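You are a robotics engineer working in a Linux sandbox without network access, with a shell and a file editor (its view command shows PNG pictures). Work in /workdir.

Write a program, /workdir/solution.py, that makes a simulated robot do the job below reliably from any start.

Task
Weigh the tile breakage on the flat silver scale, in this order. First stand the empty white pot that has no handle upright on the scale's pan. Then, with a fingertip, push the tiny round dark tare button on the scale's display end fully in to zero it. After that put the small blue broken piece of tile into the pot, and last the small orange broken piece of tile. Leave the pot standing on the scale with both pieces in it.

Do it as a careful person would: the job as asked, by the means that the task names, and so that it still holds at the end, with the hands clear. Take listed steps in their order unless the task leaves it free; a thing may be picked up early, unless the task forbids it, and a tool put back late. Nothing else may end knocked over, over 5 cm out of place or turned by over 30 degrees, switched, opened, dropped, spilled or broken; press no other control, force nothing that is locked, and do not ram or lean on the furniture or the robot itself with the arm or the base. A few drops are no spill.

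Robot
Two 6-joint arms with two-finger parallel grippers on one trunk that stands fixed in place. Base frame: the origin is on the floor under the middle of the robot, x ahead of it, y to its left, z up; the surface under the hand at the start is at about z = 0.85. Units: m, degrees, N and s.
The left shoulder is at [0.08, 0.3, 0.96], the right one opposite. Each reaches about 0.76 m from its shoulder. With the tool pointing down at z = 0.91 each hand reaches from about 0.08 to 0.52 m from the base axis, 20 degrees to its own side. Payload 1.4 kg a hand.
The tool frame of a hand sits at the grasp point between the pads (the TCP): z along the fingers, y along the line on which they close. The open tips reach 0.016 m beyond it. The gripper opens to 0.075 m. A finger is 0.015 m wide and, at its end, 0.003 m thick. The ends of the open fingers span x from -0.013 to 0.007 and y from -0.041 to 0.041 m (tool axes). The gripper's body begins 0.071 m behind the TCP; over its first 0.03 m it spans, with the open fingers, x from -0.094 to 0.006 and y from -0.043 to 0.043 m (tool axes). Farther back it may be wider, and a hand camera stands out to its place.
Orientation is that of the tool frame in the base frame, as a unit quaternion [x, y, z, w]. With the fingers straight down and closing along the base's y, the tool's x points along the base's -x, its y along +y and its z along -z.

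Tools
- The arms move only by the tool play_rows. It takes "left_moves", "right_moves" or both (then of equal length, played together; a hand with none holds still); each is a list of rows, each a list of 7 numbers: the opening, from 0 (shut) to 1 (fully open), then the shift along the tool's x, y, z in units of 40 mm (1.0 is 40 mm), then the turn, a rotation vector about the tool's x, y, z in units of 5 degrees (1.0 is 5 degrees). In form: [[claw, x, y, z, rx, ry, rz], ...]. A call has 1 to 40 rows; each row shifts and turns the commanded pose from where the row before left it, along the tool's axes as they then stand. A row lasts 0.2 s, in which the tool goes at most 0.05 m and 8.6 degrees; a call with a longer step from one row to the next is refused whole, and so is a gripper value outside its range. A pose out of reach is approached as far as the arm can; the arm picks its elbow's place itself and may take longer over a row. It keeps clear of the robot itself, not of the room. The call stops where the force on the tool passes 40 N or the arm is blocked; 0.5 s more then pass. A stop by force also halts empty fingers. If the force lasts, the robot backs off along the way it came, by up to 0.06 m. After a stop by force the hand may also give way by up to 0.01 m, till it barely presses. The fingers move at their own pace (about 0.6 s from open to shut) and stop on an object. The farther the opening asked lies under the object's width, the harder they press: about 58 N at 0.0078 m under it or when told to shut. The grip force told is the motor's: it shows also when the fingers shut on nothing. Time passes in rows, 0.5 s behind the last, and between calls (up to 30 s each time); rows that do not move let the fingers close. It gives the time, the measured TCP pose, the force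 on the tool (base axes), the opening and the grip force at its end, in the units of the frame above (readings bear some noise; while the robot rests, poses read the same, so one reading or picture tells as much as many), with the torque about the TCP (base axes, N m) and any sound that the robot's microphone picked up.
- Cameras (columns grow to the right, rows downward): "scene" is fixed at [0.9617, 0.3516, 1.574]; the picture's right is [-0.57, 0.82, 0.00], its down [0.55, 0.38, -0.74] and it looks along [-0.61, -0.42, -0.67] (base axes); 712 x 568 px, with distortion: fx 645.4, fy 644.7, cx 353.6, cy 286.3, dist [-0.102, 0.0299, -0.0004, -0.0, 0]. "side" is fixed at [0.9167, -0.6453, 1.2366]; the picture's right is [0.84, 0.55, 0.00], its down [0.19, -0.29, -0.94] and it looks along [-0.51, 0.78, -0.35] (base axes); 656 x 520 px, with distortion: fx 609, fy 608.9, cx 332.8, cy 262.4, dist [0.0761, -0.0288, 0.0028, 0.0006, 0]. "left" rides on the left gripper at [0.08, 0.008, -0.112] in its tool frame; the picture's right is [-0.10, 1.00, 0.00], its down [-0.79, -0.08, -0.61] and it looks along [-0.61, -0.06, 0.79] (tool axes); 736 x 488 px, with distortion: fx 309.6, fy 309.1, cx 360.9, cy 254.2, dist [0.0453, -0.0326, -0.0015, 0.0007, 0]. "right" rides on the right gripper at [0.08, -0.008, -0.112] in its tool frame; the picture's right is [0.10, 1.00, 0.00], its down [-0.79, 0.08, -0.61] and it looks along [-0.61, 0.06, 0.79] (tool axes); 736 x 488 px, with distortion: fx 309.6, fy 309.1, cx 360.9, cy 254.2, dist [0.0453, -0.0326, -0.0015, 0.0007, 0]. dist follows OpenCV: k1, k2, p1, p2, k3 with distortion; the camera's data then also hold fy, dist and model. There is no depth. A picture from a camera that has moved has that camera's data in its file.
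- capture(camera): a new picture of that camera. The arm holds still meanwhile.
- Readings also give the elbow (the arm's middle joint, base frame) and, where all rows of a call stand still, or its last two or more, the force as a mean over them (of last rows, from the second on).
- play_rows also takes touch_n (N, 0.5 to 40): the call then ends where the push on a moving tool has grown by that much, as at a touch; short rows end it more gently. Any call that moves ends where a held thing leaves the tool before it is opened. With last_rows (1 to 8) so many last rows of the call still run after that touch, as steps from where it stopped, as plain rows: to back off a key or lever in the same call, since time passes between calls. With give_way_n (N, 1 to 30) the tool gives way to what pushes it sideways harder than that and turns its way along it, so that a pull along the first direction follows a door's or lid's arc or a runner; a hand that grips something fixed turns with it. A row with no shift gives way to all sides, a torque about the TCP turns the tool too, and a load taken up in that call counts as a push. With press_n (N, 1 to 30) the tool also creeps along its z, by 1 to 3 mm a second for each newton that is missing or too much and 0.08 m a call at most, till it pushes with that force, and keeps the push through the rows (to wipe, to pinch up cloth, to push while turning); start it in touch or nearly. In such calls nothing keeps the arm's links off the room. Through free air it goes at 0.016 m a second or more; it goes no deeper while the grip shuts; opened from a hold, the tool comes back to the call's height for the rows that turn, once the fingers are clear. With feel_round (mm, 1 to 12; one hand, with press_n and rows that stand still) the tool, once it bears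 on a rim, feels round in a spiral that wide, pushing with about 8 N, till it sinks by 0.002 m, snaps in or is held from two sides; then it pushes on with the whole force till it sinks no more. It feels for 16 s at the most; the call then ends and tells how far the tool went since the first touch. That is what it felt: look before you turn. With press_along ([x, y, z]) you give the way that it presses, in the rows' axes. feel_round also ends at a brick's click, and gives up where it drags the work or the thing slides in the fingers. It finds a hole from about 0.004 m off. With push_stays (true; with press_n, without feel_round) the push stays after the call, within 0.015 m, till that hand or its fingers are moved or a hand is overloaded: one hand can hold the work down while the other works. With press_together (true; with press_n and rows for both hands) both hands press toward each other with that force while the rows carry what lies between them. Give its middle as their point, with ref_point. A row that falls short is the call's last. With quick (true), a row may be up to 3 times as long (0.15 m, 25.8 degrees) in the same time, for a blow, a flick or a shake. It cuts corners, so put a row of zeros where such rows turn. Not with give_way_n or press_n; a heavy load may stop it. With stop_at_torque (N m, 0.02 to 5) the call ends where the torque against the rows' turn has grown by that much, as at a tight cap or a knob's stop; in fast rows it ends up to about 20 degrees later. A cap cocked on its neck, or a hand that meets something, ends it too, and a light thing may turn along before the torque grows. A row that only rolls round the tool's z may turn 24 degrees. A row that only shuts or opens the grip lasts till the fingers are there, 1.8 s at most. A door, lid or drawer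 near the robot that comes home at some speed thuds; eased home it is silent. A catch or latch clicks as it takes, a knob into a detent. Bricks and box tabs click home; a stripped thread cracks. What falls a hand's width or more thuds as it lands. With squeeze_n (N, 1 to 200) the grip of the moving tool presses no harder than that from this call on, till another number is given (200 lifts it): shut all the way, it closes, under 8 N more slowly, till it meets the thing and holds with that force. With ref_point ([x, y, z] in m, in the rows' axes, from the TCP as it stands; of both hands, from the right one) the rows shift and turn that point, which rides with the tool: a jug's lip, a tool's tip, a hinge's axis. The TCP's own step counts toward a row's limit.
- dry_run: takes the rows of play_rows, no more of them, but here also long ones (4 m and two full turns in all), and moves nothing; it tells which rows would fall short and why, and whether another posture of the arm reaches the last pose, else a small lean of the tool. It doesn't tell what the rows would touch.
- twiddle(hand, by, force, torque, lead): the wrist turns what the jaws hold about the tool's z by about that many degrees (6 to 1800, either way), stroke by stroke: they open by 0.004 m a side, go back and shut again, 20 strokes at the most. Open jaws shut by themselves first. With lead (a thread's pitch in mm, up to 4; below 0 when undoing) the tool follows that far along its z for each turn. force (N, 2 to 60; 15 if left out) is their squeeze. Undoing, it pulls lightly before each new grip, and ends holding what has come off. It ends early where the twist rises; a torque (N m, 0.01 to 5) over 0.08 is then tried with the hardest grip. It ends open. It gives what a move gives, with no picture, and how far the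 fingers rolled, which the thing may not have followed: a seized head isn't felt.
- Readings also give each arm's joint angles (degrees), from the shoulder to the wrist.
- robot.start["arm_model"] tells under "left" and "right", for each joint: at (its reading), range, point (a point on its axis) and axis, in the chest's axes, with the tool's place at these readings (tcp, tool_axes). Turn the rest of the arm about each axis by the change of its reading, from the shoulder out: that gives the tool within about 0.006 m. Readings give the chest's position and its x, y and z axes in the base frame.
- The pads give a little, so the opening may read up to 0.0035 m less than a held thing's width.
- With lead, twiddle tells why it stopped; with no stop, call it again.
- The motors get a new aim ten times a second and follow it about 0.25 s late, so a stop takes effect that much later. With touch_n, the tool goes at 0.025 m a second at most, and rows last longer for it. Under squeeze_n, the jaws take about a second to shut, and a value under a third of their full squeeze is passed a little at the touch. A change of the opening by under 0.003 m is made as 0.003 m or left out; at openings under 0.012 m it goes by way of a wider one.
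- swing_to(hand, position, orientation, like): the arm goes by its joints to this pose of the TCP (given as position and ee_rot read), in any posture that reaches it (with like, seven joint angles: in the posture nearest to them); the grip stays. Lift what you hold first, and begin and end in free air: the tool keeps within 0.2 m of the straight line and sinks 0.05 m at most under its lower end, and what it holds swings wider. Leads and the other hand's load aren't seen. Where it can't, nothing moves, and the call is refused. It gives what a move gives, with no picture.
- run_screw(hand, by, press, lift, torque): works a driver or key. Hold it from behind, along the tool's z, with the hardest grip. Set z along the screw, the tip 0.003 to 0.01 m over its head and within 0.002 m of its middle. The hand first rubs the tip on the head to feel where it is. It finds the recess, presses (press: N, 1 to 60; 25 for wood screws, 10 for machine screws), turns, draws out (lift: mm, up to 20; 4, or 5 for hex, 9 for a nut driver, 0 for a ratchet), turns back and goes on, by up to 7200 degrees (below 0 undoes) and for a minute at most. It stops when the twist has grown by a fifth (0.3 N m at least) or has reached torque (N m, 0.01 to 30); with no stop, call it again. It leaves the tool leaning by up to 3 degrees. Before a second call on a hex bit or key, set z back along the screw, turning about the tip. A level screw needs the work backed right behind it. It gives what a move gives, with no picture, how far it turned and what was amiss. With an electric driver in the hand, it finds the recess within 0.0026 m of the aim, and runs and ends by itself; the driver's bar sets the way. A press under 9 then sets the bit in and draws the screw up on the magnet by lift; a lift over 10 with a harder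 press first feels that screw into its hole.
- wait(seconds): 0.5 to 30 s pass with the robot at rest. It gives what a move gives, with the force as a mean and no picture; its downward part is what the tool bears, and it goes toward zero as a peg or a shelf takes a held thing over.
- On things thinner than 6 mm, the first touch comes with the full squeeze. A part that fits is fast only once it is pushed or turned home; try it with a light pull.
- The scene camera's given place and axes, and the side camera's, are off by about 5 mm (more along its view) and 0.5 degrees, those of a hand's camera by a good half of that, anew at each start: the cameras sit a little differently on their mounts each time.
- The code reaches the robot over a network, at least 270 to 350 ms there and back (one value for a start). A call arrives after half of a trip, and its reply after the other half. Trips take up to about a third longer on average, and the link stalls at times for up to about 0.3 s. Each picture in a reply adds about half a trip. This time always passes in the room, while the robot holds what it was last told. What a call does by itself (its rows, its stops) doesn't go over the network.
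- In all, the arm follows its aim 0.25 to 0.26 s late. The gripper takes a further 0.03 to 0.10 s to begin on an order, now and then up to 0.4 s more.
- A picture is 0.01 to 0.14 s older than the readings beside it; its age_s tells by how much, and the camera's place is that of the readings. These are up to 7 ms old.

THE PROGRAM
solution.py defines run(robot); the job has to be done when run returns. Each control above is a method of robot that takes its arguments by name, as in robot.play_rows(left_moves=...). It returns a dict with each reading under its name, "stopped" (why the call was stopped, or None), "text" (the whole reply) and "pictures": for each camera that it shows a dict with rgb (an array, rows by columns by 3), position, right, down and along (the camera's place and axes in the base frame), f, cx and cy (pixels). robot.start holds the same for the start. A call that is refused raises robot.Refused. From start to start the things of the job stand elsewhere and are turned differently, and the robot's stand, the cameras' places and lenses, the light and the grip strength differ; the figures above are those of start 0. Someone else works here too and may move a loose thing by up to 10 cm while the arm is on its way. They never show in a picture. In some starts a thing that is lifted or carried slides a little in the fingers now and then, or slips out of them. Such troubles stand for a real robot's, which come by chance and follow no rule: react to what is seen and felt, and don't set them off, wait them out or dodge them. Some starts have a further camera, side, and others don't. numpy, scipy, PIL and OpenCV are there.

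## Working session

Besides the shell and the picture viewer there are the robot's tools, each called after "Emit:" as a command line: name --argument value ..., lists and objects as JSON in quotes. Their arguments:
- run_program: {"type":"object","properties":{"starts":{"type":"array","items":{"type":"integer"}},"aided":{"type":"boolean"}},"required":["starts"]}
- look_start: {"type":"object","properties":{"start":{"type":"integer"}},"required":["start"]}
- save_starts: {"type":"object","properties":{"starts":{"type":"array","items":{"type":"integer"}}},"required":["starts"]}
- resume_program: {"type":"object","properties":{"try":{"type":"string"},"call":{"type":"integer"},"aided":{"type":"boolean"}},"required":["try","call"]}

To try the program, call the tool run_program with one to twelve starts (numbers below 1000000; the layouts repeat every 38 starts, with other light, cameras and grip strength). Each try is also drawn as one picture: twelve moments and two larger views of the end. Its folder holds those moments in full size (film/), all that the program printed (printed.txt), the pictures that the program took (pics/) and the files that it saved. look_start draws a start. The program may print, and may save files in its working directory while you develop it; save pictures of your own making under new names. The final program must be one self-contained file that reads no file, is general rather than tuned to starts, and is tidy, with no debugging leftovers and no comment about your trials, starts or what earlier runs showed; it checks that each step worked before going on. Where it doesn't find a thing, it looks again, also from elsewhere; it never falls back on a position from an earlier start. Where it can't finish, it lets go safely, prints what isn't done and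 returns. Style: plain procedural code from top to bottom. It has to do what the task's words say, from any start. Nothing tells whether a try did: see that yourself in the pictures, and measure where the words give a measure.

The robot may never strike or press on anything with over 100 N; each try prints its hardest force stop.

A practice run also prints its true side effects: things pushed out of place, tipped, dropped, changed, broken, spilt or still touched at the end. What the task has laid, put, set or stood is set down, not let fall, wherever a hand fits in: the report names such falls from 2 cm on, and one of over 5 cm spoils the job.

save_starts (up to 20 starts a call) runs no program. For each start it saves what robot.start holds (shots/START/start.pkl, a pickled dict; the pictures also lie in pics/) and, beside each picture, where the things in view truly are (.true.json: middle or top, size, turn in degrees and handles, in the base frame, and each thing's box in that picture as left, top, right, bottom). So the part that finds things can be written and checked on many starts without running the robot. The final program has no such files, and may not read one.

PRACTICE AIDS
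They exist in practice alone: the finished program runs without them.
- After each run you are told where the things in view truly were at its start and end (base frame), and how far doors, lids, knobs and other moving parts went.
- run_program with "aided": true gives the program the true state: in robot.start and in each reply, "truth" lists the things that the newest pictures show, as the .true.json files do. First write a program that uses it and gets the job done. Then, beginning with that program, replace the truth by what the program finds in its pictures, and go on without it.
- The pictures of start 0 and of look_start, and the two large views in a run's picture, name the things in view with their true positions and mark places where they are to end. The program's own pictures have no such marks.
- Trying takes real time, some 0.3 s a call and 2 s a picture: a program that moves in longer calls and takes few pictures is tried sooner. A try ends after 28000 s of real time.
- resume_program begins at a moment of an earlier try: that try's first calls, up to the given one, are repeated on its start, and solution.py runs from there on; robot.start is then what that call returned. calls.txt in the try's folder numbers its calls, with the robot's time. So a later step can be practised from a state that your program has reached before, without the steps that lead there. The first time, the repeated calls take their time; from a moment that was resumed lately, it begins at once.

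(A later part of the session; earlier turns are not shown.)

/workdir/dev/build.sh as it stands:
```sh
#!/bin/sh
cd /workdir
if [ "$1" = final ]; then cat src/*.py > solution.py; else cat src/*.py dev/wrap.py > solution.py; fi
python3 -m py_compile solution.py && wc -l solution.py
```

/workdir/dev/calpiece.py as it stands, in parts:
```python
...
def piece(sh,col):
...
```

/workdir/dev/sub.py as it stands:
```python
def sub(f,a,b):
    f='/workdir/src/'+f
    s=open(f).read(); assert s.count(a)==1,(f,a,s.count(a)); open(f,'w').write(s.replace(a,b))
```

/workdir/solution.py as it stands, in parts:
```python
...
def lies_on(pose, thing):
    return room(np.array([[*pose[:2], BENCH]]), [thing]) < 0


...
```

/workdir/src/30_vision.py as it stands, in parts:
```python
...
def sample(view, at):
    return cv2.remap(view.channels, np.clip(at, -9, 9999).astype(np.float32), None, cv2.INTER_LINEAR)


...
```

```bash
cd /workdir && cat src/30_vision.py src/40_find.py
```

```text
# ---------------------------------------------------------------- pictures

def make_view(picture):
    """An undistorted picture with its camera. The fourth channel marks usable pixels."""
    lens = np.array([[picture["f"], 0, picture["cx"]],
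                     [0, picture.get("fy", picture["f"]), picture["cy"]], [0, 0, 1.0]])
    distortion = np.array(picture.get("dist", np.zeros(5)), float)
    rgb = cv2.undistort(picture["rgb"], lens, distortion)
    usable = cv2.undistort(np.ones(rgb.shape[:2], np.float32), lens, distortion) > 0.99
    usable = cv2.erode(usable.astype(np.uint8), np.ones((5, 5), np.uint8), borderValue=0)
    smooth = cv2.GaussianBlur(rgb.astype(np.float32), (0, 0), 0.7)
    red, green, blue = cv2.split(0.85 * np.log(smooth + 15) - 0.2 * np.log(270 - smooth))  # spreads highlights
    channels = np.dstack([(red + green + blue) / 3, green - 0.6 * red - 0.4 * blue, red - blue, usable])
    axes = Rotation.from_matrix(np.array([picture[k] for k in ("right", "down", "along")]).T)
    return SimpleNamespace(channels=channels.astype(np.float32), lens=lens, axes=axes.as_matrix(),
                           position=np.array(picture["position"]), tool=None)


def pixels(view, points):
    seen = (points - view.position) @ view.axes @ view.lens.T
    return seen[..., :2] / np.maximum(seen[..., 2:], 1e-3)


def pixels_per_metre(view, place):
    return view.lens[0, 0] / np.linalg.norm(place[:3] - view.position)


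def sample(view, at):
    return cv2.remap(view.channels, np.clip(at, -9, 9999).astype(np.float32), None, cv2.INTER_LINEAR)


def calibrate_mount(rig, hand, view):
    """Find how the hand's camera truly sits, from where it shows the fingers."""
    position, axes = tool_pose(rig, hand)
    local = SimpleNamespace(channels=view.channels, lens=view.lens, axes=axes.T @ view.axes,
                            position=axes.T @ (view.position - position))
    outline = finger_outline(gap(rig, hand))
    shifts = grid(0.01, 0.00125, np.arange(-0.01, 0.0101, 0.00125))
    start = np.r_[shifts[scores(local, outline, np.zeros(6), shifts, 2.5).argmax()], 0, 0, 0]
    pose, quality = refine(local, outline, start, np.zeros(6), np.full(6, 0.003))
    if quality > rig.mounts[hand].quality:
        rig.mounts[hand] = SimpleNamespace(pose=pose, quality=quality)


def look(rig, camera, load=None):
    """A new view. A hand's camera is corrected for its mount; the gripper and its load are masked."""
    view = make_view(rig.robot.capture(camera=camera)["pictures"][camera])
    if camera not in rig.arms:
        return view
    if rig.mounts[camera].quality < 0.95 and gap(rig, camera) > OPEN - 0.001:
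        calibrate_mount(rig, camera, view)
    position, axes = view.tool = tool_pose(rig, camera)
    mount = rig.mounts[camera].pose
    correction = axes @ axes_of(mount).T @ axes.T
    view.axes = correction @ view.axes
    view.position = position + correction @ (view.position - position - axes @ mount[:3])
    half = gap(rig, camera) / 2
    root = [[0.007, 0.024, -0.045], [0.007, 0.025, -0.066], [-0.06, 0, -0.066], [-0.06, 0.025, -0.066]]
    body = [[x, y, z] for x, z in ((0.007, -0.056), (-0.09, -0.066), (0.03, -0.09)) for y in (0.01, -half)]
    mask = np.zeros(view.channels.shape[:2], np.uint8)
    parts = [(part + np.array([0, half, 0])) * [1, side, 1]
             for part in (FINGER[1:6], np.r_[FINGER[[1, 5]], root], body) for side in (-1, 1)]
    for part in parts + ([] if load is None else [load]):
        corners = pixels(view, part @ axes.T + position)
        cv2.fillConvexPoly(mask, cv2.convexHull(np.round(corners).astype(np.int32)), 1)
    view.channels[..., 3] *= 1 - cv2.dilate(mask, np.ones((7, 7), np.uint8))
    return view


# ---------------------------------------------------------------- outlines
# An outline is a function of the eye's place in the thing's own axes. It lists marks:
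# (kind, point, direction of the line there, a point on the line's inner side, weight).

def line(kind, corners, inside, spacing, weight=1.0):
    marks = []
    for a, b in zip(corners[:-1], corners[1:]):
        count = max(1, round(np.linalg.norm(b - a) / spacing))
        marks += [(kind, a + (i + 0.5) / count * (b - a), b - a, inside, weight) for i in range(count)]
    return marks


def finger_outline(opening):
    marks = []
    for side in (-1, 1):
        corners = (FINGER + [0, opening / 2, 0]) * [1, side, 1]
        for part, weight in ((corners[:3], 1), (corners[2:4], 3), (corners[3:], 1)):
            marks += line("finger", part, corners.mean(0), 0.004, weight)
    return lambda eye: marks


def pot_outline(eye):
    outer = POT_RIM + 0.0014
    towards = np.arctan2(eye[1], eye[0])
    spread = np.arccos(np.clip((outer + POT_TAPER * eye[2]) / np.hypot(eye[0], eye[1]), -1, 0.98))
    marks = line("ridge", arc(0 * UP, POT_RIM, count=48), 0 * UP, 1)
    for angle in (towards - spread, towards + spread):
        out = np.array([np.cos(angle), np.sin(angle), 0])
        flank = [out * (outer - POT_TAPER * depth) - depth * UP for depth in (0.008, 0.1)]
        marks += line("edge", flank, -0.05 * UP, 0.008, 0.6)
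    foot = arc(-0.1114 * UP, POT_FOOT, towards - 0.8 * spread, towards + 0.8 * spread, 12)
    return marks + line("bright", foot, -0.08 * UP, 1, 0.8)


def scale_outline(eye):
    rounding = 0.018
    corners = np.vstack([
        arc(np.r_[signs * (SCALE_HALF - rounding), -0.0024], rounding,
            k * np.pi / 2, (k + 1) * np.pi / 2, 3)
        for k, signs in enumerate(np.array([[1, 1], [-1, 1], [-1, -1], [1, -1]]))])
    return (line("dark", arc(BUTTON, BUTTON_RADIUS), BUTTON, 1, 1.5)
            + line("display", DISPLAY[[0, 1, 2, 3, 0]], DISPLAY.mean(0), 0.005)
            + line("edge", np.r_[corners, corners[:1]], 0 * UP, 0.012, 0.5))


def piece_outline(colour, vertices):
    normals = [face_normal(vertices[face]) for face in FACES]

    def outline(eye):
        edges = [edge for face, normal in zip(FACES, normals) if normal @ unit(eye - vertices[face[0]]) > 0.03
                 for edge in zip(face, face[1:] + face[:1])]
        marks = []
        for a, b in edges:
            if (b, a) not in edges:
                marks += line(colour, vertices[[a, b]], vertices.mean(0), 0.004)
            elif a < b and a // 4 == b // 4:  # only the creases round a broad face show well
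                marks += line("crease", vertices[[a, b]], vertices.mean(0), 0.004, 0.6)
        return marks
    return outline


# ---------------------------------------------------------------- fitting outlines

def draw_marks(view, outline, pose):
    """An outline's marks in a view, with their outward normals in the picture."""
    kinds, *rest = zip(*outline(relative(pose, view.position)))
    points, directions, insides, weights = (np.array(values, float) for values in rest)
    at = pixels(view, placed(pose, points))
    normals = unit(pixels(view, placed(pose, points + 1e-4 * unit(directions))) - at)[:, ::-1] * [1, -1]
    normals[np.sum(normals * (at - pixels(view, placed(pose, insides))), 1) < 0] *= -1
    rim_width = np.clip(0.0024 * pixels_per_metre(view, pose), 2, 4)
    return SimpleNamespace(gains=np.array([GAINS[kind] for kind in kinds], np.float32), points=points,
                           weights=weights, at=at, normals=normals,
                           least_width=rim_width * (np.array(kinds) == "ridge"))


def strength(view, marks, at, width):
    """How clearly each mark shows at these pixels (1 is clear), and whether it can be seen.

    What changes along a line counts against it, which keeps clutter from passing for one.
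    """
    across = marks.normals * np.maximum(width, marks.least_width)[:, None]
    along = across[:, ::-1] * [1, -1]
    inner, middle, outer = (sample(view, at + side * across) for side in (-1, 0, 1))
    step, drift = inner - outer, sample(view, at + along) - sample(view, at - along)
    signed, signed_drift = (np.einsum("...ij,ij->...i", d[..., :3], marks.gains[:, :3]) for d in (step, drift))
    either = np.abs(step[..., 0]) - np.abs(drift[..., 0])
    streak = middle[..., 0] - (inner[..., 0] + outer[..., 0]) / 2 - np.abs(step[..., 0]) / 4
    value = np.max([signed - np.abs(signed_drift), either * marks.gains[:, 3], streak * marks.gains[:, 4]], 0)
    visible = np.minimum(inner[..., 3], outer[..., 3]) > 0.99
    return np.maximum(value, 0) * visible, visible


def scores(view, outline, pose, shifts, width, every=1):
    """How well the outline fits at each shift of the pose, going by every so many of its marks."""
    marks = draw_marks(view, lambda eye: outline(eye)[::every], pose)
    value, visible = strength(view, marks, pixels(view, placed(pose, marks.points) + shifts[:, None]), width)
    return np.where(visible, np.minimum(value, 1), 0.2) @ marks.weights / marks.weights.sum()


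def nearest_lines(view, marks, reach):
    """For each mark: pixels to the best line near it, its clearness, and whether it is in sight."""
    offsets = np.arange(-2 * reach, 2 * reach + 0.01, 0.5)
    value, visible = strength(view, marks, marks.at + offsets[:, None, None] * marks.normals, 1.2)
    inner = value[1:-1]
    peaks = (inner >= value[:-2]) & (inner > value[2:]) & visible[:-2] & visible[2:]
    merit = peaks * np.minimum(inner, np.sqrt(inner)) * np.exp(-0.5 * (offsets[1:-1, None] / reach) ** 2)
    best, each = merit.argmax(0) + 1, np.arange(value.shape[1])
    a, b, c = (value[best + k, each] for k in (-1, 0, 1))
    offset = offsets[best] + 0.25 * np.clip((c - a) / np.maximum(2 * b - a - c, 1e-6), -1, 1)
    return offset, np.minimum(b, 1) * (merit.max(0) > 0), visible[len(offsets) // 2]


def refine(view, outline, pose, prior, spread, in_sight=0.6):
    """Pull the outline onto the picture's lines. Returns the pose and a quality from 0 to 1.

    The quality drops where less than the given share of the outline is in sight.
    """
    for reach in (6, 3.5, 2, 1.5):
        marks = draw_marks(view, outline, pose)
        offset, clearness, _ = nearest_lines(view, marks, reach)
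        moved = [pixels(view, placed(pose + 1e-5 * d, marks.points)) - marks.at for d in np.eye(6)]
        jacobian = np.sum(np.array(moved) * marks.normals, 2).T / 1e-5
        change = np.zeros(6)
        for _ in range(4):
            weight = marks.weights * clearness / (1 + (2 * (offset - jacobian @ change) / reach) ** 2)
            change = np.linalg.solve(jacobian.T @ (weight[:, None] * jacobian) + np.diag(spread ** -2.0),
                                     jacobian.T @ (weight * offset) + (prior - pose) / spread ** 2)
        pose = pose + change
    marks = draw_marks(view, outline, pose)
    offset, clearness, visible = nearest_lines(view, marks, 1.5)
    support = marks.weights @ (clearness * np.exp(-0.5 * (offset / 1.2) ** 2))
    return pose, support / max(marks.weights @ visible, in_sight * marks.weights.sum())


def fit(view, outline, guess, half, yaws=(0.0,), in_sight=0.6):
    """Find a thing within `half` of a guess, turned by any of the yaws. Returns its pose and the quality."""
    def refined(start, jolt=0.0):
        return refine(view, outline, start + jolt, np.r_[guess[:3], start[3], guess[4:]], spread, in_sight)

    def merit(result):
        return result[1] - 4 * np.sum((result[0][4:] - guess[4:]) ** 2)

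    by_hand = view.tool is not None
    spread = np.array([0.05, 0.05, 0.012, 0.2, 0.05, 0.05] if by_hand else [0.05, 0.05, 0.003, 0.2, 0.01, 0.01])
    high = max(half - 0.012, 0.012) if by_hand else 0.0
    shifts = grid(half, 0.003, np.arange(-high, high + 0.001, 0.006))
    starts = []
    for yaw in yaws:
        start = guess + [0, 0, 0, yaw, 0, 0]
        score = scores(view, outline, start, shifts, 3.0 if by_hand else 2.0)
        starts += [(start + np.r_[shifts[k], 0, 0, 0], score[k]) for k in np.argsort(-score)[:3]]
    best = max((refined(start) for start, _ in best_first(starts)[:5]), key=merit)
    jolts = np.random.default_rng(0).normal(size=(8 if by_hand else 0, 6))
    for jolt in jolts * [0.001, 0.001, 0.001, 0.03, 0.04, 0.04]:
        best = max(best, refined(best[0], jolt), key=merit)
    return best


def best_first(found):
    return sorted(found, key=lambda result: -result[1])


def levelled(view, seen):
    """A pose that a hand saw, turned about the TCP so that it stands level."""
    tcp = view.tool[0]
    return np.r_[tcp + lean_of(seen).T @ (seen[:3] - tcp), seen[3], 0, 0]


def as_seen(view, pose, lean):
    """How a level pose shows to a hand that sees the world with this lean."""
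    tcp = view.tool[0]
    return np.r_[tcp + turn([*lean, 0.0]) @ (pose[:3] - tcp), pose[3], lean]


# ---------------------------------------------------------------- finding things

def make_shape(outline, vertices):
    """How a thing shows in pictures, and the room that it takes."""
    hull = cv2.convexHull(np.round(vertices[:, :2], 4).astype(np.float32))[:, 0]
    return SimpleNamespace(outline=outline, vertices=vertices, top=vertices[:, 2].max(),
                           corners=np.c_[hull, np.zeros(len(hull))])


def piece_shapes(colour, faces):
    """The shapes of a piece that rests on each of these faces."""
    shapes = []
    for face in faces:
        x, z = unit(PIECE[face[0]] - PIECE[face[1]]), -face_normal(PIECE[face])
        vertices = PIECE @ np.array([x, np.cross(z, x), z]).T
        vertices -= (vertices[:, 2].min() + PIECE_HEIGHT) * UP
        shapes.append(make_shape(piece_outline(colour, vertices), vertices))
    return shapes


def make_thing(name, shapes, height, step, turns):
    """A thing of the job, with a shape for each side that it may lie on.

    A search for it goes in steps of this length and through so many turns.
    """
    return SimpleNamespace(name=name, shapes=shapes, shape=shapes[0], height=height, step=step,
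                           yaws=np.arange(turns) * 2 * np.pi / turns, pose=None, seen=None)


def make_rig(robot):
    """All that is known about the robot, the things and how far the job has come."""
    rig = SimpleNamespace(robot=robot, reading=robot.start, arms={}, commanded={}, opening={},
                          mounts={}, leans={}, picked_at={},
                          figures=None, on_pan=False, zeroed=False, pot_empty=True, last_act=None)
    for hand in ("left", "right"):
        rig.arms[hand] = arm_of(robot.start, hand)
        rig.commanded[hand] = tool_pose(rig, hand)[1]
        rig.opening[hand] = OPEN
        rig.mounts[hand] = SimpleNamespace(pose=np.zeros(6), quality=0.0)
        rig.leans[hand] = np.zeros(2)
    rig.fixed_cameras = [name for name in robot.start["pictures"] if name not in rig.arms]
    rim = arc(0 * UP, POT_RIM + POT_WALL / 2)[:-1]
    top = np.array([[1, 1, 0], [-1, 1, 0], [-1, -1, 0], [1, -1, 0]]) * np.r_[SCALE_HALF, 0]
    rig.pot = make_thing("pot", [make_shape(pot_outline, rim)], POT_HEIGHT, 0.003, 1)
    rig.scale = make_thing("scale", [make_shape(scale_outline, top)], SCALE_HEIGHT, 0.008, 36)
    rig.pieces = [make_thing(colour + " piece", piece_shapes(colour, FACES[:2]), PIECE_HEIGHT, 0.006, 18)
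                  for colour in ("blue", "orange")]
    return rig


def search(view, thing, cells, count):
    """Look for a thing all over these square cells. Returns (pose, quality, shape) of the best places."""
    shifts, found = grid(CELL / 2, thing.step), []
    cells = cells + thing.height * UP
    places = np.vstack([cell + shifts for cell in cells])
    widths = [max(2.0, 0.8 * thing.step * pixels_per_metre(view, cell)) for cell in cells]
    for shape in thing.shapes:
        values = np.max([np.concatenate([scores(view, shape.outline, np.r_[cell, yaw, 0, 0], shifts, width, 3)
                                         for cell, width in zip(cells, widths)]) for yaw in thing.yaws], 0)
        for _ in range(count):
            place = places[values.argmax()]
            values[np.linalg.norm(places - place, axis=1) < 0.025] = -1
            guess = np.r_[place, 0, 0, 0]
            found.append((*fit(view, shape.outline, guess, 0.012, thing.yaws, in_sight=0.85), shape))
    return found


def spot(rig, hand, view, thing):
    """Bring a thing's pose up to date from a hand's view from above. Returns whether it was seen.

    Where it doesn't fit well at its last place, the bench round about is searched.
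    """
    guess = as_seen(view, thing.pose, rig.leans[hand])
    found = [(*fit(view, shape.outline, guess, 0.024, thing.yaws), shape) for shape in thing.shapes]
    quality = best_first(found)[0][1]
    if quality < SURE + 0.08:
        cells = guess[:3] - thing.height * UP + grid(CELL / 2, CELL)
        found += [result for result in search(view, thing, cells, 3)
                  if np.linalg.norm(result[0][:3] - guess[:3]) < 0.15 and result[1] > quality + 0.08]
    seen, quality, shape = best_first(found)[0]
    if quality >= SURE:
        thing.seen, thing.pose, thing.shape = seen, levelled(view, seen), shape
    return quality >= SURE


def follow(rig, hand, view, thing):
    """Bring a thing's pose up to date from close by. Returns whether it is still there."""
    seen, quality = fit(view, thing.shape.outline, as_seen(view, thing.pose, rig.leans[hand]), 0.024)
    if quality >= LIKELY:
        thing.seen, thing.pose = seen, levelled(view, seen)
    return quality >= LIKELY


def look_at(rig, hand, thing):
    """Take a hand's camera to where it shows a thing clear of the fingers."""
    target = thing.pose[:3] - thing.height / 2 * UP
    slant, least_tilt = (0.28, 20) if thing in rig.pieces else (0.36, 26)
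    for tilt in np.radians(np.arange(least_tilt, 60, 3)):
        axes = tool_axes(bearing(rig, hand, target), tilt)
        ray, eye = axes @ [-slant, 0, 1], axes @ CAMERA
        position = target + ray * (TRAVEL + eye[2] - target[2]) / ray[2] - eye
        if in_reach(rig, hand, position, axes):
            travel(rig, hand, position, axes)
            break
    return look(rig, hand)


def go_see(rig, hand, thing):
    """Look at a thing with a hand, following it if it has moved. Returns the view, or None."""
    for _ in range(3):
        before = thing.pose
        view = look_at(rig, hand, thing)
        if not spot(rig, hand, view, thing):
            return None
        if np.linalg.norm(thing.pose[:3] - before[:3]) < 0.04:
            if thing not in rig.pieces:
                rig.leans[hand] = thing.seen[4:]
            return view
    return None


def survey(rig, things):
    """With the hands out of the way, list for each thing where the fixed cameras would put it."""
    for hand in rig.arms:
        if not holding(rig, hand):
            park(rig, hand)
    views = [look(rig, camera) for camera in rig.fixed_cameras]
    found = [best_first(sum((search(view, thing, CELLS, 4) for view in views), [])) for thing in things]
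    return [[np.r_[pose[:4], 0, 0] for pose, _, _ in results] for results in found]


def find(rig, hand, thing):
    """Leave a hand looking at a thing: where it was, where the fixed cameras show it, or anywhere."""
    def leads():
        yield thing.pose
        yield from survey(rig, [thing])[0][:4]
        own_side = CELLS[CELLS[:, 1] * (1 if hand == "left" else -1) > -CELL]
        yield from (np.r_[cell + thing.height * UP, 0, 0, 0] for cell in own_side)

    last_known = thing.pose
    for lead in leads():
        thing.pose = lead
        view = go_see(rig, hand, thing)
        if view:
            return view
    thing.pose = last_known
    raise Setback(f"the {thing.name} is nowhere to be seen")


def aim(rig, hand, thing, point, axes):
    """A tool pose that is given in a thing's axes, as the hand's readings are to show it."""
    return placed(thing.pose, point), turn([*rig.leans[hand], 0.0]) @ axes_of(thing.pose) @ axes


def close_in(rig, hand, thing, point, axes, heights, within, load=None, watch=None):
    """Bring the tool down over a pose given in the thing's axes, looking again at each height.

    Each view is also handed to `watch`. The joints' friction swallows small corrections, so
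    after a miss the hand backs off and comes down anew.
    """
    def goal(height):
        position, wanted = aim(rig, hand, thing, point + height * UP, axes)
        return position, leaned(rig, hand, position, wanted, 0.5)

    planned = placed(thing.pose, point + 0.02 * axes.T)
    travel(rig, hand, *goal(heights[0]))
    for attempt in range(4):
        for height in heights:
            settle(rig, hand, *goal(height), within=0.0025 + 0.25 * (height - heights[-1]))
            view = look(rig, hand, load)
            seen = follow(rig, hand, view, thing)
            if not seen or np.abs(placed(thing.pose, point + 0.02 * axes.T) - planned).max() > 0.03:
                raise Setback(f"the {thing.name} is no longer where it was")
            if watch:
                watch(view)
        if np.linalg.norm(goal(heights[-1])[0] - tool_pose(rig, hand)[0]) < within + 0.001 * attempt:
            return
        heights = (heights[-1] + 0.025, heights[-1])
    raise Setback(f"the hand did not get to the {thing.name}")
```

```bash
cd /workdir && cat src/50_job.py
```

```text
# ---------------------------------------------------------------- the pot

def pot_grip(heading, tilt):
    """The tool's pose, in the pot's axes, with the pads flat on the wall at the left of the rim."""
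    axes = tool_axes(heading, tilt, -np.arctan(POT_TAPER))
    return (POT_RIM - 0.001) * along(heading + np.pi / 2) - 0.013 * UP - axes @ PAD, axes


def check_pot_stays(view, expected):
    """From close by only the pot's foot and flanks show well; they must not fit far better elsewhere."""
    shifts = grid(0.09, 0.003)
    score = scores(view, lambda eye: [mark for mark in pot_outline(eye) if mark[0] != "ridge"],
                   expected, shifts @ axes_of(expected).T, 2.5)
    if score.max() > score[np.linalg.norm(shifts, axis=1) < 0.012].max() + 0.2:
        raise Setback("the pot is no longer where it was")


def pick_pot(rig):
    """Take the pot by the rim, at a tilt with which the arm also reaches over the pan.

    Returns the rim's middle in tool axes.
    """
    hand = "left"
    find(rig, hand, rig.pot)
    places = [rig.pot.pose[:3], placed(rig.scale.pose, PAN_MIDDLE + POT_HEIGHT * UP)]
    lean = turn([*rig.leans[hand], 0.0])
    for tilt in np.radians(np.arange(30, 63, 2)):
        grips = [pot_grip(bearing(rig, hand, place) + np.radians(20), tilt) for place in places]
        if all(in_reach(rig, hand, place + point + 0.03 * UP, lean @ axes, 0.8)
               for place, (point, axes) in zip(places, grips)):
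            break
    set_fingers(rig, hand, 0.04)
    # From lower down the camera would see the rim edge on.
    close_in(rig, hand, rig.pot, *grips[0], (0.08, 0.055), 0.01)
    rig.leans[hand] = rig.pot.seen[4:]
    position, axes = aim(rig, hand, rig.pot, *grips[0])
    settle(rig, hand, position + 0.028 * UP, axes, 0.006)
    check_pot_stays(look(rig, hand), rig.pot.seen)
    settle(rig, hand, position, axes, 0.003)
    set_fingers(rig, hand, 0.0)
    position, axes = rig.picked_at[hand] = tool_pose(rig, hand)
    if not 0.002 < gap(rig, hand) < 0.012:
        let_go(rig, hand)
        raise Setback("the fingers missed the pot's wall")
    return (rig.pot.pose[:3] - position) @ axes


def carry_pot(rig, position, axes):
    """Take the pot over a place, just high enough to clear the scale."""
    hand = "left"
    now, now_axes = tool_pose(rig, hand)
    height = rig.picked_at[hand][0][2] + 0.025 + (0 if lies_on(rig.pot.pose, rig.scale) else SCALE_HEIGHT)
    settle(rig, hand, np.r_[now[:2], height], now_axes, 0.006, 0.01)
    position = np.r_[position[:2], height]
    move(rig, hand, position, leaned(rig, hand, position, axes), 0.02)


def stand_pot(rig, rim_in_hand):
    """Lower the held pot, as the right hand's camera directs, till the display shows that the pan bears it."""
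    hand, figures = "left", []
    pan = placed(rig.scale.pose, PAN_MIDDLE)
    swing = bearing(rig, hand, pan) - bearing(rig, hand, rig.pot.pose)
    upright = turn(swing * UP) @ rig.picked_at[hand][1]
    carry_pot(rig, pan - upright @ rim_in_hand, upright)
    for _ in range(8):
        view = find(rig, "right", rig.scale)
        figures.append(read_display(rig, view))
        position, axes = tool_pose(rig, hand)
        guess = as_seen(view, np.r_[position + axes @ rim_in_hand, 0, 0, 0], rig.leans["right"])
        seen, quality = fit(view, pot_outline, guess, 0.048)
        if quality < SURE or not holding(rig, hand):
            raise Setback("the pot is not to be seen in the hand")
        foot = relative(rig.scale.seen, placed(seen, arc(-POT_HEIGHT * UP, POT_FOOT)[:-1]))
        aside, height = (PAN_MIDDLE - foot.mean(0)) * [1, 1, 0], foot[:, 2].min()
        borne = height < 0.012 and not same_figures(figures[-1], figures[0])
        if np.linalg.norm(aside) > (0.015 if borne else 0.011):
            down = height - 0.012
        elif not borne:
            down = max(height + 0.002, 0.005)
        else:
            let_go(rig, hand)
            rig.pot.pose = np.r_[placed(rig.scale.pose, PAN_MIDDLE + POT_HEIGHT * UP), 0, 0, 0]
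            return
        position += axes_of(rig.scale.pose) @ aside - down * UP
        settle(rig, hand, position, leaned(rig, hand, position, upright), 0.003)
    raise Setback("the pot does not come down on the pan")


# ---------------------------------------------------------------- the button

def plan_press(rig):
    """The tool's pose, in the scale's axes, with the fingertip on the button and clear of the pot."""
    button = BUTTON + BUTTON_RISE * UP
    heading = bearing(rig, "right", placed(rig.scale.pose, button)) - rig.scale.pose[3]
    for clearance, aside, tilt in product((0.03, 0.015), (0, -25, 25, -50, 50), (38, 44, 48)):
        axes = tool_axes(heading + np.radians(aside), np.radians(tilt))
        point = button - axes @ TIP
        if (room(placed(rig.scale.pose, point + hand_points(0.0) @ axes.T), [rig.pot]) > clearance
                and in_reach(rig, "right", *aim(rig, "right", rig.scale, point + 0.02 * UP, axes))):
            return point, axes
    raise Setback("the fingertip cannot get at the button")


def press_tare(rig):
    """Push the button in with the tip of the shut fingers, till it clicks."""
    def watch_pot(view):
        check_pot_stays(view, np.r_[placed(rig.scale.seen, pot_place), rig.scale.seen[3:]])

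    hand = "right"
    pot_place = np.r_[relative(rig.scale.seen, rig.pot.seen[:3])[:2], POT_HEIGHT]
    point, axes = plan_press(rig)
    set_fingers(rig, hand, 0.0)
    close_in(rig, hand, rig.scale, point, axes, (0.07, 0.035, 0.01), 0.004, watch=watch_pot)
    # The wrist gives under the push and would let the tip slide ahead, so it leads back a little.
    way = -unit(UP + 0.2 * unit(tool_pose(rig, hand)[1][:, 2] * [1, 1, 0]))
    rig.reading = rig.robot.play_rows(right_moves=[[0.0] * 7] * 16, press_n=6,
                                      press_along=(way @ rig.commanded[hand]).tolist())
    if "click" not in rig.reading["text"]:
        raise Setback("the button did not click")
    rig.last_act = "press"


# ---------------------------------------------------------------- the pieces

def colour_of(piece):
    return piece.name.split()[0]


def piece_grips(corners):
    """Ways to pinch a piece between a side and what lies opposite: (middle, direction, width)."""
    for a, b, normal in zip(corners, np.roll(corners, -1, 0), side_normals(corners)):
        corner = corners[corners @ normal < (corners @ normal).min() + 0.001].mean(0)
        width = (a - corner) @ normal
        if 0.2 < (corner - a) @ (b - a) / np.sum((b - a) ** 2) < 0.8:
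            middle, across = corner + width / 2 * normal, np.cross(UP, normal)
            middle += 0.25 * across * (across @ (corners.mean(0) - middle))
            yield middle, np.arctan2(normal[1], normal[0]), width


def plan_pinch(rig, piece):
    """The easiest grip on a piece that the arm reaches with room to spare, in the piece's axes."""
    hand, options = "right", []
    ahead = bearing(rig, hand, piece.pose) - piece.pose[3]
    for (middle, direction, width), side, skew, tilt, roll in product(
            piece_grips(piece.shape.corners), (-90, 90), range(-20, 21, 10), range(-10, 51, 6), (0, -7, 7)):
        heading = direction + np.radians(side + skew)
        swing = np.degrees(np.arccos(np.cos(heading - ahead)))
        cost = 1200 * width + 0.04 * skew ** 2 + 0.002 * swing ** 2 + 0.01 * (tilt - 22) ** 2 + 2 * abs(roll)
        if swing < 110:
            options.append((cost, middle, width, tool_axes(heading, np.radians(tilt), np.radians(roll))))
    options.sort(key=lambda option: option[0])
    others = [other for other in [rig.scale] + rig.pieces if other is not piece and not lies_on(piece.pose, other)]
    for bend, (_, middle, width, axes) in product((0.72, 0.5), options):
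        points = (hand_points(min(width + 0.02, OPEN)) - PAD) @ axes.T + middle
        lift = (0.0085 - piece.height - points[:, 2].min()) * UP
        point, points = middle - axes @ PAD + lift, placed(piece.pose, points + lift)
        if (room(points, [piece]) > 0.004 and room(points, others) > 0.006 and room(points, [rig.pot]) > 0.015
                and in_reach(rig, hand, *aim(rig, hand, piece, point, axes), bend)):
            return point, axes, width
    raise Setback(f"the fingers cannot get at the {piece.name}")


def pick_piece(rig, piece):
    hand = "right"
    view = find(rig, hand, piece)
    for other in rig.pieces:
        if other is not piece:
            spot(rig, hand, view, other)
    point, axes, width = plan_pinch(rig, piece)
    set_fingers(rig, hand, width + 0.02)
    close_in(rig, hand, piece, point, axes, (0.045 + piece.shape.top, 0.0), 0.005)
    set_fingers(rig, hand, 0.0)
    rig.picked_at[hand] = tool_pose(rig, hand)
    piece.shapes = piece_shapes(colour_of(piece), FACES)  # should it slip out, it may land on any face
    if gap(rig, hand) < 0.7 * width:
        let_go(rig, hand)
        raise Setback(f"the fingers missed the {piece.name}")
    rig.last_act = "carry"
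    rise(rig, hand, TRAVEL)


def held_corners(rig, view, piece):
    """The corners of the held piece in tool axes, as the view shows them."""
    (position, axes), (start, start_axes) = view.tool, rig.picked_at["right"]
    back = start_axes @ axes.T
    as_picked = SimpleNamespace(channels=view.channels, lens=view.lens, tool=(start, start_axes),
                                axes=back @ view.axes, position=start + back @ (view.position - position))
    seen, quality = fit(as_picked, piece.shape.outline, piece.seen, 0.018, np.radians(range(-20, 21, 10)))
    return (placed(seen if quality >= LIKELY else piece.seen, piece.shape.vertices) - start) @ start_axes


def deepest_place(load, fingers):
    """Where to put the TCP, from the rim's middle, so that the load hangs deepest in the pot's mouth."""
    points = np.r_[load, fingers]
    shifts = grid(0.008, 0.002) - [*cv2.minEnclosingCircle(load[:, :2].astype(np.float32))[0], 0]
    radii = np.linalg.norm(shifts[:, None, :2] + points[:, :2], axis=2)
    for margin in (0.007, 0.005, 0.003):
        depths = (POT_RIM - POT_WALL / 2 - margin - radii) / POT_TAPER
        over_wall = radii < POT_RIM + POT_WALL + 2 * margin
        lowest = np.where(depths > 0, -depths, np.where(over_wall, margin, -POT_HEIGHT / 2))
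        heights = (lowest - points[:, 2]).max(1)
        if heights.min() + points[:, 2].min() < -0.015:
            break
    return shifts[heights.argmin()] + heights.min() * UP


def lower_piece(rig, piece):
    """Lower the held piece into the pot as far as the fingers fit, and let it go."""
    hand = "right"
    load = held_corners(rig, look(rig, hand), piece)
    heading = bearing(rig, hand, rig.pot.pose)
    above = rig.pot.pose[:3] + 0.03 * UP + 0.015 * along(heading)
    lean = turn([*rig.leans[hand], 0.0])
    axes = lean.T @ leaned(rig, hand, above, lean @ tool_axes(heading, np.radians(10)), 0.7)
    opening = min(gap(rig, hand) + 0.008, OPEN)
    hanging, fingers = load @ axes.T, hand_points(opening) @ axes.T
    point = deepest_place(hanging, fingers)
    over = max(0.012 - point[2] - np.r_[hanging, fingers][:, 2].min(), 0.0)
    close_in(rig, hand, rig.pot, point, axes, (over + 0.025, over), 0.006, load)
    position = placed(rig.pot.pose, point)
    settle(rig, hand, position, tool_pose(rig, hand)[1], 0.005)
    if not holding(rig, hand):
        raise Setback(f"the {piece.name} slipped out")
    if np.linalg.norm(tool_pose(rig, hand)[0] - position) > 0.012:
        raise Setback(f"the {piece.name} does not go down into the pot")
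    check_pot_stays(look(rig, hand, load), rig.pot.seen)
    set_fingers(rig, hand, opening)
    rig.pot_empty = False


# ---------------------------------------------------------------- how things stand

def read_display(rig, view):
    """The figures on the scale's display, seen square on."""
    near, far = DISPLAY.min(0) + 0.002, DISPLAY.max(0) - 0.002
    x, y = np.meshgrid(np.arange(near[0], far[0], 0.0005), np.arange(near[1], far[1], 0.0005))
    return sample(view, pixels(view, placed(rig.scale.seen, np.dstack([x, y, 0 * x]))))[..., 0].copy()


def same_figures(one, other):
    return cv2.matchTemplate(one, other[4:-4, 4:-4], cv2.TM_CCOEFF_NORMED).max() > 0.85


def pot_is_on_pan(rig, view):
    """Whether the pot stands upright on the pan; as long as it is empty, well inside it."""
    last_known = rig.pot.pose
    rig.pot.pose = np.r_[placed(rig.scale.pose, PAN_MIDDLE + POT_HEIGHT * UP), 0, 0, 0]
    if not spot(rig, "right", view, rig.pot):
        rig.pot.pose = last_known
        return False
    rim, foot = relative(rig.scale.seen, placed(rig.pot.seen, np.array([0 * UP, -POT_HEIGHT * UP])))
    allowed = 0.022 if rig.pot_empty else 0.03
    return np.abs(foot - PAN_MIDDLE).max() < allowed and np.linalg.norm((rim - foot)[:2]) < 0.02


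def fell_beside_pot(rig, view, piece):
    """Whether any camera shows the piece's colour on the pan; if so, its place is noted."""
    places, rim = PAN_MIDDLE + grid(0.075, 0.003), relative(rig.scale.seen, rig.pot.seen[:3])
    fixed = [(look(rig, camera), rig.scale.pose) for camera in rig.fixed_cameras]
    for view, scale in [(view, rig.scale.seen)] + fixed:
        rays = relative(scale, view.position) - places
        past_mouth = np.linalg.norm(places + rays * rim[2] / rays[:, 2:] - rim, axis=1) > POT_RIM + 0.01
        colours = sample(view, pixels(view, placed(scale, places[None])))[0]
        usable = past_mouth & (colours[:, 3] > 0.99) & (colours[:, 0] < GLARE)
        tint = colours[:, :3] @ GAINS[colour_of(piece)][:3]
        if usable.any():
            tinted = places[usable & (tint > np.median(tint[usable]) + 1)]
            if len(tinted) > 30:
                piece.pose = np.r_[placed(rig.scale.pose, np.median(tinted, 0) + piece.height * UP), 0, 0, 0]
                return True
    return False


def look_round(rig):
    """Find all things, and note how the empty scale shows zero."""
    things = [rig.pot, rig.scale, *rig.pieces]
    for thing, poses in zip(things, survey(rig, things)):
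        thing.pose = poses[0]
    rig.figures = read_display(rig, find(rig, "right", rig.scale))


def take_stock(rig):
    """Look at the pot and the display to see whether the last step has worked."""
    view = find(rig, "right", rig.scale)
    figures = read_display(rig, view)
    rig.on_pan = pot_is_on_pan(rig, view)
    if not rig.on_pan:
        if rig.pot_empty:
            rig.zeroed, rig.last_act = False, None
    elif same_figures(figures, rig.figures):
        rig.zeroed = rig.zeroed or rig.last_act == "press"
    elif rig.last_act == "carry" and not fell_beside_pot(rig, view, rig.pieces[0]):
        rig.pieces.pop(0)
        rig.figures, rig.pot_empty, rig.last_act = figures, False, None


# ---------------------------------------------------------------- the job

def clear_hands(rig):
    """Set down what a hand still holds where it came from; lift and open both hands."""
    for hand in rig.arms:
        if holding(rig, hand):
            position, axes = rig.picked_at[hand]
            if hand == "left":
                carry_pot(rig, position, axes)
            else:
                travel(rig, hand, position + 0.04 * UP, axes)
                rig.last_act = None
            settle(rig, hand, position, axes, 0.003)
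            let_go(rig, hand)
        rise(rig, hand, TRAVEL)
        set_fingers(rig, hand, OPEN)
    park(rig, "left")


def left_to_do(rig):
    return (["stand the pot on the scale"] * (not rig.on_pan) + ["zero the scale"] * (not rig.zeroed)
            + [f"put the {piece.name} into the pot" for piece in rig.pieces])


def run(robot):
    rig = make_rig(robot)
    for _ in range(ROUNDS):
        try:
            clear_hands(rig)
            if rig.figures is None:
                look_round(rig)
            take_stock(rig)
            if not rig.on_pan:
                stand_pot(rig, pick_pot(rig))
            elif not rig.zeroed:
                press_tare(rig)
            elif rig.pieces:
                pick_piece(rig, rig.pieces[0])
                lower_piece(rig, rig.pieces[0])
            else:
                break
        except (Setback, robot.Refused) as trouble:
            print(f"Setback: {trouble}")
    for _ in range(3):
        try:
            clear_hands(rig)
            park(rig, "right")
            break
        except (Setback, robot.Refused) as trouble:
            print(f"The hands are not clear yet: {trouble}")
    if left_to_do(rig):
        print("Not done: " + "; ".join(left_to_do(rig)))
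```

```bash
cd /workdir && dev/build.sh final && awk 'length>112{print FILENAME": "FNR": "length}' solution.py; python3 -m pyflakes solution.py 2>&1 | head; python3 - <<'E'
import ast,re
src=open('solution.py').read()
t=ast.parse(src)
names=[]
for n in t.body:
    if isinstance(n,(ast.FunctionDef,ast.ClassDef)): names.append(n.name)
    elif isinstance(n,ast.Assign):
        for x in ast.walk(n.targets[0]):
            if isinstance(x,ast.Name): names.append(x.id)
for nm in names:
    if len(re.findall(r'\b'+nm+r'\b',src))<2: print('unused',nm)
for f in ast.walk(t):
    if isinstance(f,ast.FunctionDef):
        st={x.id for x in ast.walk(f) if isinstance(x,ast.Name) and isinstance(x.ctx,ast.Store)}|{a.arg for a in f.args.args}
        ld={x.id for x in ast.walk(f) if isinstance(x,ast.Name) and isinstance(x.ctx,ast.Load)}
        if st-ld-{'_'}: print(f.name,st-ld-{'_'})
E
grep -n -i -E "truth|open\(|pickle|imwrite|start [0-9]|trial|debug" solution.py; cat dev/ends.py; ls runs | tail -3
```

```text
1057 solution.py
solution.py: 861: 115
python3.13: No module named pyflakes
scale_outline {'eye'}
"""ends.py NNN: last hand view (display) and last scene view of each run, cropped round the scale"""
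import sys,glob,json,cv2,numpy as np
tiles=[]
for d in sorted(glob.glob(f'/workdir/runs/{sys.argv[1]}_start*'),key=lambda s:int(s.split('start')[1])):
    r=sorted(glob.glob(d+'/pics/*_right.png'))[-1]; s=sorted(glob.glob(d+'/pics/*_scene.png'))[-1]
    a=cv2.rotate(cv2.imread(r)[0:330,200:530],cv2.ROTATE_180); b=cv2.imread(s)[200:530,100:480]
    t=cv2.resize(np.hstack([a,b]),None,fx=0.7,fy=0.7,interpolation=cv2.INTER_AREA)
    cv2.putText(t,d.split('_')[-1],(4,18),0,0.6,(0,255,255),2); tiles.append(t)
while len(tiles)%3: tiles.append(tiles[0]*0)
cv2.imwrite('/workdir/dev/m3.png',np.vstack([np.hstack(tiles[i:i+3]) for i in range(0,len(tiles),3)]))
021_start224
021_start225
021_start226
```

```bash
cd /workdir && python3 - <<'E'
import sys; sys.path.insert(0,'dev')
from sub import sub
sub('30_vision.py','''    along = across[:, ::-1] * [1, -1]
''','''    ahead = across[:, ::-1] * [1, -1]
''')
sub('30_vision.py','sample(view, at + along) - sample(view, at - along)','sample(view, at + ahead) - sample(view, at - ahead)')
sub('50_job.py','''    others = [other for other in [rig.scale] + rig.pieces if other is not piece and not lies_on(piece.pose, other)]
''','''    others = [other for other in [rig.scale, *rig.pieces]
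              if other is not piece and not lies_on(piece.pose, other)]
''')
E
dev/build.sh final && awk 'length>112{print FILENAME": "FNR": "length}' solution.py; cp solution.py dev/final_v1.py
```

```text
1058 solution.py
```

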